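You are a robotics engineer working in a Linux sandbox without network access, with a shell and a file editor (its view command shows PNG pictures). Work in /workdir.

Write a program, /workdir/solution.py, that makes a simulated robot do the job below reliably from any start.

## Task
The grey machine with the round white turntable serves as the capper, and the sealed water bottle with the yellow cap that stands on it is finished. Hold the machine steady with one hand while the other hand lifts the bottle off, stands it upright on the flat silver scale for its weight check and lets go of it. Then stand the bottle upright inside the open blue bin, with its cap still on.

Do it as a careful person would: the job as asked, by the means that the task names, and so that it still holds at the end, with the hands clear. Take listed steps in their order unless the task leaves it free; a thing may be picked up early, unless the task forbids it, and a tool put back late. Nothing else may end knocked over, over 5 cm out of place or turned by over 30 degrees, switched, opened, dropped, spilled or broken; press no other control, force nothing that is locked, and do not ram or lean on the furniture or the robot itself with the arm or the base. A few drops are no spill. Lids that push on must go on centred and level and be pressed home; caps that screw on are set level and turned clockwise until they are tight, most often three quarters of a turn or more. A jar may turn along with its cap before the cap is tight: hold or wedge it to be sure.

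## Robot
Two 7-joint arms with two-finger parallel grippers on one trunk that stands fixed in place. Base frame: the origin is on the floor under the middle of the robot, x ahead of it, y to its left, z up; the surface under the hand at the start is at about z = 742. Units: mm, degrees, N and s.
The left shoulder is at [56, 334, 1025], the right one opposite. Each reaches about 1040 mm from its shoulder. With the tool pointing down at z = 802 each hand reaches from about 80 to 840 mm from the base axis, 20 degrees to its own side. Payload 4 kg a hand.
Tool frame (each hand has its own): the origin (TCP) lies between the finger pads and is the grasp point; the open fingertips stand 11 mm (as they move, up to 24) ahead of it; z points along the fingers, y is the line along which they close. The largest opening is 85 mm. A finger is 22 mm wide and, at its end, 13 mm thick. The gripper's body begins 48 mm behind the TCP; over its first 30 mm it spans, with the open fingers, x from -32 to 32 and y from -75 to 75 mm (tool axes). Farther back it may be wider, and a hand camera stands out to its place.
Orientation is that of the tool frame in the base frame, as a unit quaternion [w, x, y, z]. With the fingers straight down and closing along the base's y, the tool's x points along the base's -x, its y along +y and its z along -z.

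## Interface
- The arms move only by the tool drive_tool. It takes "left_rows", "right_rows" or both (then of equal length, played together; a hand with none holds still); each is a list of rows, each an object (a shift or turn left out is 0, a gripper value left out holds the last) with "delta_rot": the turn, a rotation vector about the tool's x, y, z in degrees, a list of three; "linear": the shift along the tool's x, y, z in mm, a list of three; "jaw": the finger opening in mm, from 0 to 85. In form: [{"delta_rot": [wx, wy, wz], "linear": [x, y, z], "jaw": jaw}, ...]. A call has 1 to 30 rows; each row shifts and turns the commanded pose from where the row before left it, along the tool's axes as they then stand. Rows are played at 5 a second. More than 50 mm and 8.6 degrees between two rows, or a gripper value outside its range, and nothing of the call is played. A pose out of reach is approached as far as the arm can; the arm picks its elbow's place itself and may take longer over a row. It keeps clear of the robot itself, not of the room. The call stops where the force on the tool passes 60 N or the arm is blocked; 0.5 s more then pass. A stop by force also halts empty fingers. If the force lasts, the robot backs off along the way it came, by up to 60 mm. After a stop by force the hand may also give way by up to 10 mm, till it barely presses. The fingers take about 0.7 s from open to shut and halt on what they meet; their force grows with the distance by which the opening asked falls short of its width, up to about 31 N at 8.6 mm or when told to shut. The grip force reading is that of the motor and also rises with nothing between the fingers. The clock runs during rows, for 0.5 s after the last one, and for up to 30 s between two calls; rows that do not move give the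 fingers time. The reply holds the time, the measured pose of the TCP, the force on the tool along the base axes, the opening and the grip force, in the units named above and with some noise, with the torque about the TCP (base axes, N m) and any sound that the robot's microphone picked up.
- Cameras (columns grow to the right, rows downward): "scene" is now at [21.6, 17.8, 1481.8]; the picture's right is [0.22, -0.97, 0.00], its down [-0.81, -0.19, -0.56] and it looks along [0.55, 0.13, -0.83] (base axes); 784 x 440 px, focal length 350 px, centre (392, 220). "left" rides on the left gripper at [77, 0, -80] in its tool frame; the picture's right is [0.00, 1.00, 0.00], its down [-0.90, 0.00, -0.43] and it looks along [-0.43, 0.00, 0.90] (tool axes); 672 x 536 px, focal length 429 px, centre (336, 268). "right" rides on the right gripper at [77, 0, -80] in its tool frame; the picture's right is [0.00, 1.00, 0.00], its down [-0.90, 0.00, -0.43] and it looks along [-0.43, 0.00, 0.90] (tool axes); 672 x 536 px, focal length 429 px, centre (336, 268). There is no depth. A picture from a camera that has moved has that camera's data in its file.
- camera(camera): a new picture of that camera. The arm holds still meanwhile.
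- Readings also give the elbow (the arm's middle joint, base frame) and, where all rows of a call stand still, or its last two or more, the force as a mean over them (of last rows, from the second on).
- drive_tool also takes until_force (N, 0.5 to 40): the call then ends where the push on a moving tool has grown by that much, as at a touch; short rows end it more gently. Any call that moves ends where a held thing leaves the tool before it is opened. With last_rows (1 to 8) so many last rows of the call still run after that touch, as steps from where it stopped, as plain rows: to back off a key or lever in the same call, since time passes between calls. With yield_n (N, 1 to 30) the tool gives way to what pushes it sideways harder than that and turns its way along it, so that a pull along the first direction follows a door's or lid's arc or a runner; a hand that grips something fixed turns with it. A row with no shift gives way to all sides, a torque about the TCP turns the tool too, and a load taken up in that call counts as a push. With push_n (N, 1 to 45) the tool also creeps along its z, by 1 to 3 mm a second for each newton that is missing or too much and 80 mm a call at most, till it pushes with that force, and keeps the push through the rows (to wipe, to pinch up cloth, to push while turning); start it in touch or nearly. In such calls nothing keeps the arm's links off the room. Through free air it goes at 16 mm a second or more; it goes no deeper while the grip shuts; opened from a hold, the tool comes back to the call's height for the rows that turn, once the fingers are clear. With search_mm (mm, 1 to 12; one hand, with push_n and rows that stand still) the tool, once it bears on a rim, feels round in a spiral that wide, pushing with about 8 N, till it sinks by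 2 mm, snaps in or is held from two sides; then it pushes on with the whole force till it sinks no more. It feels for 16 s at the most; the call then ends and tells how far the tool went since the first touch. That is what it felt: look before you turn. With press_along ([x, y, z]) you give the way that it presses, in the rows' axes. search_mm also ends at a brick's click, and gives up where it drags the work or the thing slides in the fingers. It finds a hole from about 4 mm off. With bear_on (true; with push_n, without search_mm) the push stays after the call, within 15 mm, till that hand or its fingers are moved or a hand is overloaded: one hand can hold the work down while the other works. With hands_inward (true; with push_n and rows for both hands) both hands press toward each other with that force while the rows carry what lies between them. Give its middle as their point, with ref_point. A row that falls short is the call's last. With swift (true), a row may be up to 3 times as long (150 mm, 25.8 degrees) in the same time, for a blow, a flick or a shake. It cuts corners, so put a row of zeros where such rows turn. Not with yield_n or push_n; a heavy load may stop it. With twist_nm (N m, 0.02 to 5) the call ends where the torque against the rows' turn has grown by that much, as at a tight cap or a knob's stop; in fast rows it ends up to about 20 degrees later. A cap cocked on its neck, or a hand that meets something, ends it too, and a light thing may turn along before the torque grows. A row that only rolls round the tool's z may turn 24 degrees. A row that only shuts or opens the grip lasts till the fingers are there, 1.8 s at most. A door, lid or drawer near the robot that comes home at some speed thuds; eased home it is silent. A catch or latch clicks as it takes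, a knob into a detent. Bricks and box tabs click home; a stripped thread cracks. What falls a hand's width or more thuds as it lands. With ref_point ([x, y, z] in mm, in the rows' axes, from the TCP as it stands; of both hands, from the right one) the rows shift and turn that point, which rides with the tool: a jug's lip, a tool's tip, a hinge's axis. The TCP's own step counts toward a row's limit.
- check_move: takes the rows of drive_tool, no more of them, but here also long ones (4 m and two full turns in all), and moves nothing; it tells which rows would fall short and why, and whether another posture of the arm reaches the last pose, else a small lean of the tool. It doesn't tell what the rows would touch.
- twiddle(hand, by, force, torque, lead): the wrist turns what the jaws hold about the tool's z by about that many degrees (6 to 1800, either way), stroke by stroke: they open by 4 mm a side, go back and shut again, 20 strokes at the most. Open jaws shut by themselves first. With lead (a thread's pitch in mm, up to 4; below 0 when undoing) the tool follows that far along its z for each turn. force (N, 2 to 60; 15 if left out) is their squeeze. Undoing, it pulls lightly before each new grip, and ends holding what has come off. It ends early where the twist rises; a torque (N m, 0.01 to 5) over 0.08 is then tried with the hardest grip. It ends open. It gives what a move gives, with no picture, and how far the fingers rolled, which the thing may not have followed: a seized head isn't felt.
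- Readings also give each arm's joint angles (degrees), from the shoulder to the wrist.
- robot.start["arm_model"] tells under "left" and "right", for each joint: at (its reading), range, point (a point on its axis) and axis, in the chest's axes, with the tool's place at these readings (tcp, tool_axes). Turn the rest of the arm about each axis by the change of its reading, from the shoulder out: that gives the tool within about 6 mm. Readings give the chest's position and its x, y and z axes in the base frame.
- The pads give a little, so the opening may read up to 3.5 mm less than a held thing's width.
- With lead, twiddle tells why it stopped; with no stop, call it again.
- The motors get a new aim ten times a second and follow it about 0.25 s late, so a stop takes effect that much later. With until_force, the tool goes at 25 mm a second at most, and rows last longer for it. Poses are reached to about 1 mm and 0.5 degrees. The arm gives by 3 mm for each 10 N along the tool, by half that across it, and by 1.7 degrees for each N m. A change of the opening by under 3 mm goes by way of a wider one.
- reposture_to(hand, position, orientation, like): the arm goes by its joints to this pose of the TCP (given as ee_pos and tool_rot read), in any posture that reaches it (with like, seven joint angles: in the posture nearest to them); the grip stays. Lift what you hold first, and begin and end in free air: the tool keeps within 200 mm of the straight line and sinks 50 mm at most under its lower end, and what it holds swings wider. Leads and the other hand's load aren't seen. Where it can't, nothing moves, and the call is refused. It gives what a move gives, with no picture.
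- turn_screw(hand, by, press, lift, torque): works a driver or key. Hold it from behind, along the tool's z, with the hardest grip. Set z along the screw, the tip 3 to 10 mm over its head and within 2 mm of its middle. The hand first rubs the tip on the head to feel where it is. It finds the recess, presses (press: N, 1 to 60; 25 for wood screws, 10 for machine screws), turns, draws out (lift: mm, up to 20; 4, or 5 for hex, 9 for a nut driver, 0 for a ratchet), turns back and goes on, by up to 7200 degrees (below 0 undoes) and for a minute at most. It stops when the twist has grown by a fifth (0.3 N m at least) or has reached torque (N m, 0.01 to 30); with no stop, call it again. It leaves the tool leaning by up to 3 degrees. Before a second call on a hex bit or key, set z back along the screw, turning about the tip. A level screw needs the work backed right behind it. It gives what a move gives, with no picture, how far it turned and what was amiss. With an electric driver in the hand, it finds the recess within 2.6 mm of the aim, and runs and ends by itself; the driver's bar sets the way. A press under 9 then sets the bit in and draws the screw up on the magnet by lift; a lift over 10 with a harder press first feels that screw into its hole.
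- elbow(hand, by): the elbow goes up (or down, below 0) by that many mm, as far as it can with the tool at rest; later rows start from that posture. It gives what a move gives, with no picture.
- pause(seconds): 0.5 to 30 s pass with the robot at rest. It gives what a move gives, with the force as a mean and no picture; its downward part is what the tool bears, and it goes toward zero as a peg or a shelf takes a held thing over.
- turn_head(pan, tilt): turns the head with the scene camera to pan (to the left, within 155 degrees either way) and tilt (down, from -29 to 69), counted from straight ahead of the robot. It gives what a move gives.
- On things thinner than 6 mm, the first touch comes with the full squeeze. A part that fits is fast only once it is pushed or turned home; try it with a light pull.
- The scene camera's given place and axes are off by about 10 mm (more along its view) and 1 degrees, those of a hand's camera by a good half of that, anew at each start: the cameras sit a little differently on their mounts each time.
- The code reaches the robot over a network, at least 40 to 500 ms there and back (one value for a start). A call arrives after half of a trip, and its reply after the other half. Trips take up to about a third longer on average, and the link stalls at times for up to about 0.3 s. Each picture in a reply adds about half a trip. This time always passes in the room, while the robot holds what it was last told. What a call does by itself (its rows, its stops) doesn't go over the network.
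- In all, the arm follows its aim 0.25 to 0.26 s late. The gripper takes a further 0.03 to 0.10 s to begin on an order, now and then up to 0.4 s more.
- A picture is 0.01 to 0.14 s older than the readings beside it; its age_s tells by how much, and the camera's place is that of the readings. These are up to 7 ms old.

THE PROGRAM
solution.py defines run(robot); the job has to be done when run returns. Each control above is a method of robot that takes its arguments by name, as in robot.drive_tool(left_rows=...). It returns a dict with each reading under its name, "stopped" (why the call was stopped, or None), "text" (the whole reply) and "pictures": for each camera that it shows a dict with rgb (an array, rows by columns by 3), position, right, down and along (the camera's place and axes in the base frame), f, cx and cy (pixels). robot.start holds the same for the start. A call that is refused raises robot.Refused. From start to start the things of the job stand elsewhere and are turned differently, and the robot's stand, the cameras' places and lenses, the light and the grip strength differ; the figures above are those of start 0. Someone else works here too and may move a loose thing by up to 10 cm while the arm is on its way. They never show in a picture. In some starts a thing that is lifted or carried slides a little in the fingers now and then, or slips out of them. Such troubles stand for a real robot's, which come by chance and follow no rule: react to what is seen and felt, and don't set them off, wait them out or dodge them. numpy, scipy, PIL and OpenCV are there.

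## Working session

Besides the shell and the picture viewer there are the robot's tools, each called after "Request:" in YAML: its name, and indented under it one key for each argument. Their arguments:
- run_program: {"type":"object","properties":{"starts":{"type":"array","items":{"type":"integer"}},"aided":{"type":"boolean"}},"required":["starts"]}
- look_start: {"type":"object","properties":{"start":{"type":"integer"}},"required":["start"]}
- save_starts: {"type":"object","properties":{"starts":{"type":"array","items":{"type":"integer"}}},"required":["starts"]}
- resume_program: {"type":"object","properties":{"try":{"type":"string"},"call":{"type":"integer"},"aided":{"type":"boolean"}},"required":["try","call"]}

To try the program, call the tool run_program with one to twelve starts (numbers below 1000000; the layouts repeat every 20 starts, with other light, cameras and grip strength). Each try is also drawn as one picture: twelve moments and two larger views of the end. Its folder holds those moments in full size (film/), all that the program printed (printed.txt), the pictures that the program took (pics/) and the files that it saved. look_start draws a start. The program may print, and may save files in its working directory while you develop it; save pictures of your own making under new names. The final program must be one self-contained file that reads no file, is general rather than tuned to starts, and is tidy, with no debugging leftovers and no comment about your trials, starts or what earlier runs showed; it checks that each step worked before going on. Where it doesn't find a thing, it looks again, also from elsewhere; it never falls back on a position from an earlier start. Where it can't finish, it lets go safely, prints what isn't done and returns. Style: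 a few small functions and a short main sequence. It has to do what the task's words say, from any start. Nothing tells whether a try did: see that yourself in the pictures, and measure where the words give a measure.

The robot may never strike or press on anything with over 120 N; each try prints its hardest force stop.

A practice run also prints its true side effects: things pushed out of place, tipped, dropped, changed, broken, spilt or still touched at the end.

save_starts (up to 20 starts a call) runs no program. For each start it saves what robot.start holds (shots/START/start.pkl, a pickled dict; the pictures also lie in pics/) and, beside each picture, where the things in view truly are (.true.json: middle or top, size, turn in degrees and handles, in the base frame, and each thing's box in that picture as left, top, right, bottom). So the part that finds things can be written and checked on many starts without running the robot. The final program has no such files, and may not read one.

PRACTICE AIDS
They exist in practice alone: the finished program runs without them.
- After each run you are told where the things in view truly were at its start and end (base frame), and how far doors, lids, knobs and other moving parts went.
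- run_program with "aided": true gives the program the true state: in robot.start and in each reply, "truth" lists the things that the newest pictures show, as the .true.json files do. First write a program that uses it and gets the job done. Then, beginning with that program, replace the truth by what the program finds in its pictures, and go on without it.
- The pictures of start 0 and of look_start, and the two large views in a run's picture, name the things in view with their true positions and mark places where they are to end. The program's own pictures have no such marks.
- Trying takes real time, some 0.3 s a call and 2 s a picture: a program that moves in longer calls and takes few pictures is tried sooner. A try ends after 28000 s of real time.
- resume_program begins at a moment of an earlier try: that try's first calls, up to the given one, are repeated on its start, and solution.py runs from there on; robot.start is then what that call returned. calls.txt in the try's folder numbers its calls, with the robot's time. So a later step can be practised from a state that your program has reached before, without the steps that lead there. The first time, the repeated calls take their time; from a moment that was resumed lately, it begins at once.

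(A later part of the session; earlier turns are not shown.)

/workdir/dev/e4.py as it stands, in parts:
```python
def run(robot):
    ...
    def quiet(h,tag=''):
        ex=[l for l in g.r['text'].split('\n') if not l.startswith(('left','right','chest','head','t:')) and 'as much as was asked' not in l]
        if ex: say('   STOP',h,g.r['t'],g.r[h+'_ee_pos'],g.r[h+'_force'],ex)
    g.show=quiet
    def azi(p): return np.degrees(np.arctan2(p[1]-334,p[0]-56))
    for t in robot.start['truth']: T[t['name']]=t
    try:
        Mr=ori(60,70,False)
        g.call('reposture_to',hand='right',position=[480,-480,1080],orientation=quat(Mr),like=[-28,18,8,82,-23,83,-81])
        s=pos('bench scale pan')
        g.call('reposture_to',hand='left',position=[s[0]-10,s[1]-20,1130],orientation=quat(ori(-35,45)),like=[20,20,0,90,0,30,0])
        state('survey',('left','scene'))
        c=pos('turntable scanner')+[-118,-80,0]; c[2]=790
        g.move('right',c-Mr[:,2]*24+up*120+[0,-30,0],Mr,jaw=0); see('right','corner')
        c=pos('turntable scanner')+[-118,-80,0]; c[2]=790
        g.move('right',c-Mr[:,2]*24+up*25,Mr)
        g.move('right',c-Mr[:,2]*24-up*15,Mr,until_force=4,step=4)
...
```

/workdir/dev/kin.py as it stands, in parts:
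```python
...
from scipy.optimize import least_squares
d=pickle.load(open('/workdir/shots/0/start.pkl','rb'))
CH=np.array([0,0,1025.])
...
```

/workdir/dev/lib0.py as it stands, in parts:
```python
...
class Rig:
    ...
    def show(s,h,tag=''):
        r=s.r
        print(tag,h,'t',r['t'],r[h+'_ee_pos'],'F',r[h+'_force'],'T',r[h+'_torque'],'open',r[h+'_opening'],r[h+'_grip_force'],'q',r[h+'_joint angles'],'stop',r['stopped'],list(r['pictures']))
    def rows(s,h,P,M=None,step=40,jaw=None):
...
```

```bash
cd /workdir; cat > dev/data.py <<'E'
import pickle,glob,json,numpy as np,os
def items(pattern='runs/006_*'):
    for f in sorted(glob.glob('/workdir/'+pattern+'/log.pkl')):
        L=pickle.load(open(f,'rb')); T={}; s=f.split('/')[-2]
        for n,k,r in L:
            if n=='camera':
                for t in r.get('truth',[]): T[t['name']]=t
                yield dict(run=s,tag=k.get('tag'),cam=k['camera'],pic=r['pictures'][k['camera']],T=dict(T),r=r)
def starts():
    for s in sorted(int(x) for x in os.listdir('/workdir/shots')):
        d=pickle.load(open(f'/workdir/shots/{s}/start.pkl','rb')); T={}
        for c in ['scene','left','right']:
            for t in json.load(open(f'/workdir/shots/{s}/pics/000_{c}.true.json'))['things']: T.setdefault(t['name'],t)
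        for c in ['scene','left','right']: yield dict(run=f's{s}',tag='start',cam=c,pic=d['pictures'][c],T=T,r=d)
def proj(pic,P):
    d=np.asarray(P,float)-pic['position']; z=d@pic['along']
    return np.stack([pic['cx']+pic['f']*(d@pic['right'])/z,pic['cy']+pic['f']*(d@pic['down'])/z],-1)
def grid(ims,cols,out,sc=1,labels=None):
    import cv2
    ims=[cv2.resize(np.ascontiguousarray(i if i.ndim==3 else np.dstack([i]*3)).astype(np.uint8),None,fx=sc,fy=sc,interpolation=cv2.INTER_AREA if sc<1 else cv2.INTER_NEAREST) for i in ims]
    h=max(i.shape[0] for i in ims); w=max(i.shape[1] for i in ims)
    M=np.zeros((h*((len(ims)+cols-1)//cols),w*cols,3),np.uint8)
    for k,i in enumerate(ims):
        if labels: cv2.putText(i,str(labels[k]),(3,12),0,0.4,(255,0,0),1)
        M[k//cols*h:k//cols*h+i.shape[0],k%cols*w:k%cols*w+i.shape[1]]=i
    cv2.imwrite(out,M[...,::-1])
E
python3 - <<'E'
import sys; sys.path.insert(0,'dev')
from data import *
I=list(items())
grid([i['pic']['rgb'] for i in I if i['tag']=='survey' and i['cam']=='left']+[i['pic']['rgb'] for i in I if i['tag']=='corner'][:4],4,'dev/a.png',0.55)
S=[i for i in I if i['cam']=='scene' and i['run'] in ('006_start25','006_start29') and i['tag']!='lift' and i['tag']!='end']
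grid([i['pic']['rgb'] for i in S],4,'dev/b.png',0.5,[i['tag'] for i in S])
E
```

```text
(no output)
```

View /workdir/dev/a.png

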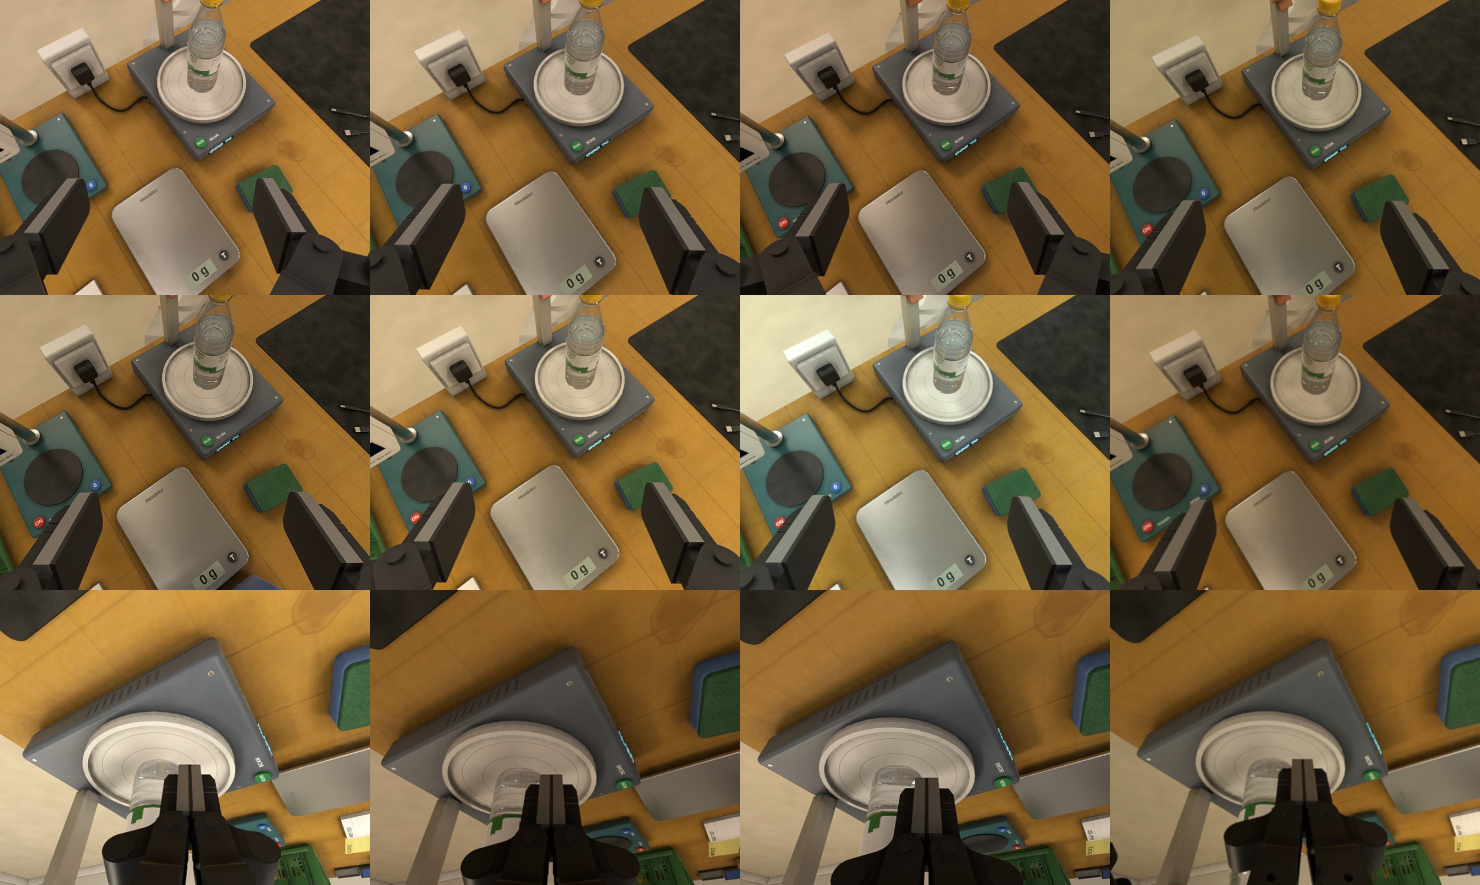

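View /workdir/dev/b.png

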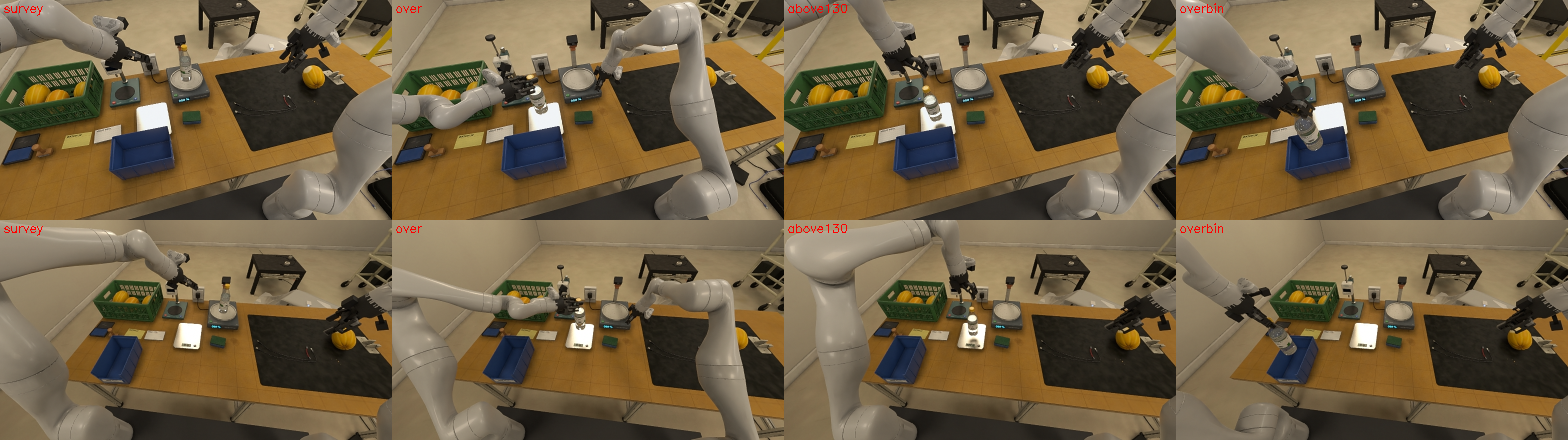

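Request:
save_starts:
  starts: [100,101,102,103,104,105,106,107,108,109,110,111,112,113,114,115,116,117,118,119]

```text
shots/100: start.pkl, pics/000_scene.true.json, pics/000_right.true.json, pics/000_left.true.json
shots/101: start.pkl, pics/000_scene.true.json, pics/000_right.true.json, pics/000_left.true.json
shots/102: start.pkl, pics/000_scene.true.json, pics/000_right.true.json, pics/000_left.true.json
shots/103: start.pkl, pics/000_scene.true.json, pics/000_right.true.json, pics/000_left.true.json
shots/104: start.pkl, pics/000_scene.true.json, pics/000_right.true.json, pics/000_left.true.json
shots/105: start.pkl, pics/000_scene.true.json, pics/000_right.true.json, pics/000_left.true.json
shots/106: start.pkl, pics/000_scene.true.json, pics/000_right.true.json, pics/000_left.true.json
shots/107: start.pkl, pics/000_scene.true.json, pics/000_right.true.json, pics/000_left.true.json
shots/108: start.pkl, pics/000_scene.true.json, pics/000_right.true.json, pics/000_left.true.json
shots/109: start.pkl, pics/000_scene.true.json, pics/000_right.true.json, pics/000_left.true.json
shots/110: start.pkl, pics/000_scene.true.json, pics/000_right.true.json, pics/000_left.true.json
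shots/111: start.pkl, pics/000_scene.true.json, pics/000_right.true.json, pics/000_left.true.json
shots/112: start.pkl, pics/000_scene.true.json, pics/000_right.true.json, pics/000_left.true.json
shots/113: start.pkl, pics/000_scene.true.json, pics/000_right.true.json, pics/000_left.true.json
shots/114: start.pkl, pics/000_scene.true.json, pics/000_right.true.json, pics/000_left.true.json
shots/115: start.pkl, pics/000_scene.true.json, pics/000_right.true.json, pics/000_left.true.json
shots/116: start.pkl, pics/000_scene.true.json, pics/000_right.true.json, pics/000_left.true.json
shots/117: start.pkl, pics/000_scene.true.json, pics/000_right.true.json, pics/000_left.true.json
shots/118: start.pkl, pics/000_scene.true.json, pics/000_right.true.json, pics/000_left.true.json
shots/119: start.pkl, pics/000_scene.true.json, pics/000_right.true.json, pics/000_left.true.json
```

```bash
cd /workdir; cat > dev/col.py <<'E'
import sys; sys.path.insert(0,'dev')
from data import *
import cv2,collections
np.set_printoptions(precision=2,suppress=True,linewidth=150)
def chroma(rgb):
    l=np.log(cv2.GaussianBlur(rgb.astype(np.float32),(0,0),0.8)+8)
    u,v,g=l[...,0]-l[...,1],l[...,1]-l[...,2],l[...,1]
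    wood=(u>0.08)&(v>0.5)&(rgb[...,0]>60)
    w=np.array([np.median(c[wood]) for c in (u,v,g)])
    return np.dstack([u,v,g])-w,w,wood.mean()
S=collections.defaultdict(list)
for it in list(items())+list(starts()):
    p=it['pic']; T=it['T']; c,w,fr=chroma(p['rgb'])
    S['W '+it['cam'][0]].append(np.r_[w])
    S['frac'].append([fr,0,0])
    if it['tag'] not in('survey','start','near150','near60','above130','above60','end'): continue
    if it['tag']=='start' and it['cam']!='scene': continue
    m=np.array(T['turntable scanner']['centre']); b=np.array(T['water bottle']['centre']); s=np.array(T['bench scale pan']['top']); k=np.array(T['nut bin']['centre'])
    pts={'cap':b+[0,0,103],'scale':s+[0,30,0],'scale2':s+[0,-40,0],'mach':[m[0]-110,m[1]-80,790],'platter':[m[0]-60,m[1],799],'bin':k,'mat':[m[0]-100,m[1]-300,742],'floor':[m[0]+900,m[1]+100,0],'wood':[m[0]-250,m[1]-150,740]}
    for n,P in pts.items():
        x,y=np.round(proj(p,P)).astype(int)
        if 3<x<c.shape[1]-3 and 3<y<c.shape[0]-3 and (it['cam']=='scene' or y<330 or 220<x<450):
            if n=='cap' and it['cam']=='scene':
                if it['tag']!='survey': continue
                w_=c[y-12:y+12,x-12:x+12].reshape(-1,3); S['cap s'].append(w_[np.argmax(w_[:,1]-w_[:,0])]); continue
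            if it['cam']=='scene' and it['tag'] not in('survey','start'): continue
            S[n+' '+it['cam'][0]].append(np.median(c[y-2:y+3,x-2:x+3].reshape(-1,3),0))
for n in sorted(S):
    a=np.array(S[n]); q=np.percentile(a,[0,10,50,90,100],axis=0)
    print(f'{n:10}',len(a),'u',q[:,0],'v',q[:,1],'g',q[:,2])
E
python3 dev/col.py
```

```text
Traceback (most recent call last):
  File "/workdir/dev/col.py", line 18, in <module>
    m=np.array(T['turntable scanner']['centre']); b=np.array(T['water bottle']['centre']); s=np.array(T['bench scale pan']['top']); k=np.array(T['nut bin']['centre'])
                                                                                                                                               ~^^^^^^^^^^^
KeyError: 'nut bin'
```

```bash
cd /workdir; python3 - <<'E'
s=open('dev/data.py').read()
s=s.replace("""s=f.split('/')[-2]
""","""s=f.split('/')[-2]
        for n,k,r in L:
            for t in r.get('truth',[]): T.setdefault(t['name'],t)
""")
open('dev/data.py','w').write(s)
E
python3 dev/col.py
```

```text
W l        160 u [0.23 0.31 0.35 0.39 0.42] v [0.72 0.76 0.81 0.86 0.91] g [4.42 4.53 4.7  4.91 5.04]
W r        48 u [0.25 0.29 0.34 0.38 0.4 ] v [0.73 0.76 0.82 0.85 0.9 ] g [4.5  4.61 4.82 5.06 5.3 ]
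W s        88 u [0.24 0.3  0.34 0.38 0.41] v [0.71 0.76 0.8  0.84 0.87] g [4.46 4.57 4.69 4.84 5.08]
bin l      13 u [-0.68 -0.65 -0.07 -0.06 -0.06] v [-1.36 -1.33  0.31  0.78  0.79] g [-0.98 -0.83  0.35  0.4   0.45]
bin s      48 u [-0.68 -0.66 -0.64 -0.59 -0.54] v [-1.29 -1.27 -1.25 -1.23 -1.2 ] g [-0.87 -0.73 -0.65 -0.55 -0.48]
cap l      40 u [-0.07 -0.06 -0.06 -0.04 -0.01] v [0.51 0.58 0.75 0.88 0.96] g [0.01 0.21 0.36 0.45 0.49]
cap s      8 u [-0.03 -0.03 -0.02 -0.01 -0.01] v [0.71 0.74 0.81 0.94 0.95] g [-0.02  0.02  0.11  0.18  0.22]
floor l    11 u [-0.26 -0.24 -0.24 -0.22 -0.2 ] v [-0.68 -0.66 -0.65 -0.49 -0.48] g [-0.08  0.03  0.2   0.38  0.42]
floor s    48 u [-0.27 -0.25 -0.01  0.01  0.02] v [-0.69 -0.66 -0.16 -0.02  0.02] g [-0.67 -0.59 -0.36  0.01  0.45]
frac       296 u [0.11 0.15 0.3  0.55 0.63] v [0. 0. 0. 0. 0.] g [0. 0. 0. 0. 0.]
mach l     8 u [-0.33 -0.33 -0.32 -0.31 -0.31] v [-0.77 -0.75 -0.74 -0.74 -0.74] g [-0.16 -0.16 -0.14 -0.1  -0.07]
mach s     48 u [-0.34 -0.33 -0.32 -0.3  -0.17] v [-0.76 -0.75 -0.74 -0.71 -0.56] g [-1.53 -0.39 -0.25 -0.19 -0.17]
mat l      8 u [-0.26 -0.26 -0.26 -0.25 -0.25] v [-0.62 -0.62 -0.61 -0.6  -0.6 ] g [-0.95 -0.91 -0.83 -0.76 -0.75]
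mat s      48 u [-0.27 -0.27 -0.25 -0.24 -0.23] v [-0.65 -0.62 -0.6  -0.58 -0.57] g [-1.01 -0.98 -0.91 -0.85 -0.78]
platter l  16 u [-0.26 -0.26 -0.25 -0.24 -0.23] v [-0.66 -0.66 -0.63 -0.6  -0.59] g [0.18 0.23 0.36 0.47 0.5 ]
platter s  48 u [-0.26 -0.26 -0.25 -0.24 -0.2 ] v [-0.69 -0.66 -0.65 -0.62 -0.59] g [-1.32  0.33  0.42  0.5   0.52]
scale l    24 u [-0.32 -0.3  -0.26 -0.06 -0.05] v [-0.73 -0.7  -0.65  0.64  0.79] g [-0.16 -0.09  0.25  0.43  0.48]
scale s    48 u [-0.41 -0.36 -0.34 -0.31 -0.29] v [-0.84 -0.82 -0.8  -0.76 -0.71] g [0.49 0.72 0.84 0.97 1.03]
scale2 l   24 u [-0.29 -0.28 -0.25 -0.23 -0.23] v [-0.69 -0.67 -0.63 -0.63 -0.62] g [-0.11 -0.1   0.06  0.11  0.13]
scale2 s   48 u [-0.41 -0.36 -0.34 -0.26 -0.25] v [-0.85 -0.82 -0.79 -0.66 -0.64] g [0.44 0.58 0.8  0.95 1.01]
wood l     8 u [-0.02 -0.02 -0.01 -0.   -0.  ] v [-0.02 -0.01  0.01  0.04  0.06] g [0.12 0.12 0.15 0.2  0.2 ]
wood s     48 u [-0.01 -0.01 -0.    0.    0.01] v [-0.03 -0.02  0.01  0.03  0.04] g [-0.01  0.04  0.08  0.11  0.15]
```

```bash
cd /workdir; cat > dev/vis.py <<'E'
import cv2
import numpy as np

BENCH = 740.0
CELL = 4.0
CORNER = np.array([50.0, -600.0])
CELLS = (340, 290)
SIZES = {"machine": (297, 220, 50), "scale": (220, 170, 18), "bin": (235, 150, 125)}
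CAP_WIDTH = 32.0


def colour_masks(rgb):
    """Sort the pixels by their colour relative to the wooden bench, which cancels the light."""
    red, green, blue = cv2.split(np.log(cv2.GaussianBlur(rgb.astype(np.float32), (0, 0), 0.8) + 8))
    warm, yellow = red - green, green - blue
    wood = (warm > 0.08) & (yellow > 0.5) & (red > 4.2)
    if wood.sum() < 1000:
        return None
    warm, yellow, light = (c - np.median(c[wood]) for c in (warm, yellow, green))
    neutral = (yellow < -0.45) & (yellow > -0.95) & (warm > -0.45)
    return {"wood": (abs(warm) < 0.13) & (abs(yellow) < 0.25),
            "cap": (yellow > 0.3) & (warm > -0.2),
            "bin": (yellow < -1.0) & (warm < -0.45),
            "scale": neutral & (light > -0.3),
            "machine": neutral & (yellow < -0.68) & (warm < -0.28) & (light < 0.05) & (light > -0.8)}


def axes_of(picture):
    return np.array([picture["right"], picture["down"], picture["along"]])


def top_view(picture, mask):
    """The mask as it falls on the plane of the bench, in cells (row: y, column: x)."""
    lens = np.array([[picture["f"], 0, picture["cx"]], [0, picture["f"], picture["cy"]], [0, 0, 1]])
    plane = np.column_stack([[CELL, 0, 0], [0, CELL, 0], np.r_[CORNER, BENCH] - picture["position"]])
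    return cv2.warpPerspective(mask.astype(np.float32), lens @ axes_of(picture) @ plane, CELLS[::-1],
                               flags=cv2.WARP_INVERSE_MAP | cv2.INTER_LINEAR)


def outline(picture, size, spot, yaw, half=75):
    """The part of the bench that a box at this spot hides from the camera, in cells around the spot."""
    along, across = np.array([np.cos(yaw), np.sin(yaw)]), np.array([-np.sin(yaw), np.cos(yaw)])
    foot = np.array([(a * size[0] * along + b * size[1] * across) / 2 for a in (-1, 1) for b in (-1, 1)])
    eye = picture["position"]
    top = foot + (foot + spot - eye[:2]) * size[2] / (eye[2] - BENCH - size[2])
    hull = cv2.convexHull(np.round((np.vstack([foot, top]) / CELL + half) * 16).astype(np.int32))
    return cv2.fillConvexPoly(np.zeros((2 * half + 1,) * 2, np.float32), hull, 1.0, shift=4)


def locate(picture, name, near=None, debug=False):
    masks = colour_masks(picture["rgb"])
    own, wood = top_view(picture, masks[name]), top_view(picture, masks["wood"])
    grid = CORNER + CELL * np.dstack(np.meshgrid(np.arange(CELLS[1]), np.arange(CELLS[0])))
    spot = np.array([600.0, 0.0]) if near is None else near
    allowed = np.linalg.norm(grid - spot, axis=2) < (700 if near is None else 150)
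    for step in (15, 3):
        best = (-np.inf,)
        for yaw in np.radians(np.arange(-90, 90, step)):
            inside = outline(picture, SIZES[name], spot, yaw)
            ring = cv2.dilate(inside, np.ones((11, 11))) - inside
            score = (cv2.filter2D(own - wood, -1, inside / inside.sum(), borderType=cv2.BORDER_CONSTANT)
                     - cv2.filter2D(own - wood, -1, 0.5 * ring / ring.sum(), borderType=cv2.BORDER_CONSTANT))
            cell = np.unravel_index(np.argmax(np.where(allowed, score, -9)), score.shape)
            best = max(best, (score[cell], yaw, cell))
        spot = grid[best[2]]
    return spot, best[1], best[0]
E
cat > dev/tv.py <<'E'
import sys,time,collections; sys.path.insert(0,'dev')
from data import *
from vis import *
np.set_printoptions(precision=2,suppress=True,linewidth=150)
N={'machine':'turntable scanner','scale':'bench scale pan','bin':'nut bin'}
def tr(T,n):
    t=T[N[n]]
    if n=='scale': return np.array(t['top'][:2])-[18,0],0
    return np.array(t['centre'][:2]),t['yaw']+(90 if n=='bin' else 0)
if __name__=='__main__':
  S=collections.defaultdict(list); t0=time.time(); k=0
  for it in list(items())+[i for i in starts() if i['cam']=='scene']:
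    key=(it['tag'],it['cam'])
    want={('survey','scene'):N,('start','scene'):N,('survey','left'):['machine','scale'],('corner','right'):['machine'],('over','scene'):['scale'],('lift','scene'):['scale'],('overbin','left'):['bin'],('overbin','scene'):['bin'],('end','left'):['bin'],('above130','scene'):['bin']}.get(key,[])
    for n in want:
        p,yaw=tr(it['T'],n); near=None if it['tag'] in('survey','start') and it['cam']=='scene' else p+[40,-40]
        s,y,q=locate(it['pic'],n,near); k+=1
        S[key+(n,)].append(np.r_[s-p,(np.degrees(y)-yaw+90)%180-90,q])
        if np.linalg.norm(s-p)>45: print('BAD',it['run'],key,n,S[key+(n,)][-1])
  print((time.time()-t0)/k)
  for key,a in S.items():
    a=np.array(a); print(key,len(a),'med',np.median(a,0),'min',a.min(0),'max',a.max(0))
E
python3 dev/tv.py
```

```text
1.9446540331398998
('survey', 'left', 'machine') 8 med [-18.    -4.     0.     0.58] min [-25.   -10.     0.     0.55] max [-3.    4.    3.    0.64]
('survey', 'left', 'scale') 8 med [0.   1.   0.   1.24] min [ -3.   -10.     0.     1.19] max [11.   10.    3.    1.28]
('survey', 'scene', 'machine') 8 med [13.    7.    0.    0.52] min [-9.   -8.    0.    0.44] max [31.  16.   3.   0.6]
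('survey', 'scene', 'scale') 8 med [14.    4.    0.    1.28] min [-7.   -2.    0.    1.02] max [29.   10.    3.    1.38]
('survey', 'scene', 'bin') 8 med [4.5  2.5  0.5  0.99] min [-15.   -11.    -3.     0.86] max [18.   11.    2.    1.14]
('corner', 'right', 'machine') 8 med [0.   4.   0.   0.46] min [-9.   0.   0.   0.4] max [7.   8.   0.   0.48]
('lift', 'scene', 'scale') 8 med [14.    3.    0.    1.28] min [-7.   -2.    0.    1.03] max [29.   10.    3.    1.38]
('over', 'scene', 'scale') 8 med [16.    3.    0.    1.23] min [-3.   -2.    0.    0.96] max [29.  10.   3.   1.3]
('above130', 'scene', 'bin') 8 med [2.5  6.5  0.5  1.02] min [-23.    -4.    -4.     0.87] max [18.   12.    2.    1.17]
('overbin', 'left', 'bin') 8 med [ 5.5  -5.5  -1.    0.75] min [ 2.   -9.   -2.    0.66] max [13.   -3.    1.    0.83]
('overbin', 'scene', 'bin') 8 med [7.   8.   0.5  0.83] min [-18.    -4.    -1.     0.74] max [18.   12.    2.    0.96]
('end', 'left', 'bin') 8 med [ 6.5  -5.5  -1.    1.02] min [  0.   -13.    -2.     0.93] max [13.    1.    1.    1.14]
('start', 'scene', 'machine') 40 med [11.   -2.    0.    0.52] min [-17.   -20.     0.     0.26] max [35.  32.   3.   0.6]
('start', 'scene', 'scale') 40 med [14.   -3.    0.    1.31] min [ -7.   -22.     0.     0.98] max [29.   18.    3.    1.38]
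('start', 'scene', 'bin') 40 med [ 7.  -2.5  0.   1. ] min [-27.  -28.   -4.    0.8] max [38.  20.   6.   1.2]
```

```bash
cd /workdir; cat > dev/t2.py <<'E'
import sys; sys.path.insert(0,'dev')
from data import *
from vis import *
I=list(items())
ims=[]
for it in [i for i in I if i['tag']=='survey' and i['cam']=='left'][:3]:
    p=it['pic']; m=np.array(it['T']['turntable scanner']['centre'])
    X,Y=np.meshgrid(np.arange(200,-200,-1.),np.arange(180,-180,-1.),indexing='ij')
    uv=proj(p,np.dstack([X+m[0],Y+m[1],X*0+790])).astype(np.float32)
    im=cv2.remap(p['rgb'],uv[...,0],uv[...,1],1)
    cv2.rectangle(im,(70,52),(290,348),(255,0,0),1); cv2.circle(im,(180,213),92,(255,0,0),1); cv2.circle(im,(94,326),3,(255,0,0),1)
    ims.append(im)
it=[i for i in I if i['tag']=='survey' and i['cam']=='left'][0]
M=colour_masks(it['pic']['rgb']); ims.append(cv2.resize((np.dstack([M['machine'],M['scale'],M['wood']])*255).astype(np.uint8),(450,360)))
grid(ims,4,'dev/a.png')
np.set_printoptions(precision=1,suppress=True,linewidth=150)
def find_cap(pic):
    m=colour_masks(pic['rgb'])['cap'].astype(np.uint8)
    m=cv2.morphologyEx(m,cv2.MORPH_CLOSE,np.ones((9,3)))
    m=cv2.morphologyEx(m,cv2.MORPH_OPEN,np.ones((5,5)))
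    n,lab,st,cen=cv2.connectedComponentsWithStats(m)
    i=1+np.argmax(st[1:,4]); x,y,w,h,a=st[i]
    ys,xs=np.nonzero(lab==i)
    ray=np.array([(x+w/2-.5-pic['cx'])/pic['f'],(y+w/2*0+h/2-.5-pic['cy'])/pic['f'],1])
    return pic['position']+axes_of(pic).T@ray*32*pic['f']/w,w,h,a/w/h
from scipy.spatial.transform import Rotation as Rot
for it in I:
    if it['cam']=='left' and it['tag'] in('near150','near60','near4','lift','free','above130','above60','above0','lift2','end') and it['run'][-2:] in ('21','24','28'):
        P,w,h,fill=find_cap(it['pic']); t=it['T']['lid']['centre']
        R=Rot.from_quat(np.roll(it['r']['left_tool_rot'],-1)).as_matrix()
        print(it['run'][-2:],f"{it['tag']:9}",w,h,round(fill,2),'err',P-t,'tool',R.T@(P-t))
E
python3 dev/t2.py
```

```text
21 near150   52 54 0.84 err [ 25.2  -8.2 -12. ] tool [-4.  -7.2 27.9]
21 near60    80 86 0.83 err [17.7 -3.7 -8.3] tool [-3.1 -6.8 18.4]
21 near4     117 128 0.76 err [13.  -1.3 -5.5] tool [-1.8 -6.1 12.7]
21 lift      119 123 0.72 err [12.9 -0.4 -2.9] tool [-0.3 -6.8 11.3]
21 free      69 76 0.78 err [ 15.9  -8.  -10.3] tool [-5.1 -7.  18.6]
21 above130  56 57 0.79 err [  9.6   4.1 -33.3] tool [-2.5 -8.5 33.8]
21 above60   83 81 0.8 err [  8.    3.7 -16.3] tool [ 0.8 -7.2 17.1]
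21 above0    132 147 0.79 err [  7.9   3.1 -10.3] tool [ 2.5 -6.6 11.4]
21 lift2     136 146 0.78 err [ 9.6  2.2 -7.1] tool [ 5.1 -6.7  8.7]
21 end       55 57 0.82 err [ 10.5   5.6 -40. ] tool [ -4.5 -10.   40.2]
24 near150   53 56 0.82 err [ 11.2  -8.3 -18.1] tool [-13.2   0.2  18.7]
24 near60    85 89 0.82 err [-0.6  0.4 -7.4] tool [-7.3  0.   1.4]
24 near4     131 146 0.7 err [-3.7  2.  -4. ] tool [-5.   0.5 -2.9]
24 lift      131 119 0.78 err [-2.3  0.9 -1.9] tool [-2.4  0.6 -1.9]
24 free      76 80 0.77 err [-2.2  3.  -6.6] tool [-7.4 -0.2 -1.6]
24 above130  58 59 0.79 err [ -3.9   4.8 -23.6] tool [-11.6  -2.2  21.4]
24 above60   88 89 0.77 err [-2.6  2.9 -5.1] tool [-4.9 -1.2  4. ]
24 above0    148 166 0.77 err [-0.8  1.4  2.3] tool [-0.8 -0.8 -2.6]
24 lift2     147 164 0.77 err [-0.8  1.6  2.8] tool [-0.7 -1.  -3.1]
24 end       58 57 0.81 err [ -4.    4.1 -22. ] tool [-11.1  -1.4  19.8]
28 near150   52 56 0.84 err [ 15.5  -8.4 -19.4] tool [-13.3   0.1  22.5]
28 near60    83 91 0.82 err [  4.7  -1.6 -12.5] tool [-10.5  -0.9   8.4]
28 near4     128 119 0.77 err [ 1.   1.  -3.1] tool [-2.8 -1.4  1.3]
28 lift      127 117 0.79 err [ 1.2  1.8 -3.7] tool [-3.5 -2.1  1. ]
28 free      74 80 0.78 err [ 0.3  0.2 -9. ] tool [-8.6 -0.3  2.7]
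28 above130  59 58 0.79 err [ -2.4   2.9 -19.8] tool [-8.5 -1.3 18.3]
28 above60   85 86 0.79 err [-2.3  3.2 -7.8] tool [-5.5 -1.6  6.5]
28 above0    147 166 0.78 err [-0.  2.  1.] tool [-0.7 -1.7 -1.2]
28 lift2     148 164 0.77 err [1.5 1.4 2.5] tool [ 1.2 -1.9 -2.3]
28 end       57 57 0.82 err [ -2.5   4.2 -28.4] tool [-11.5  -2.4  26.3]
```

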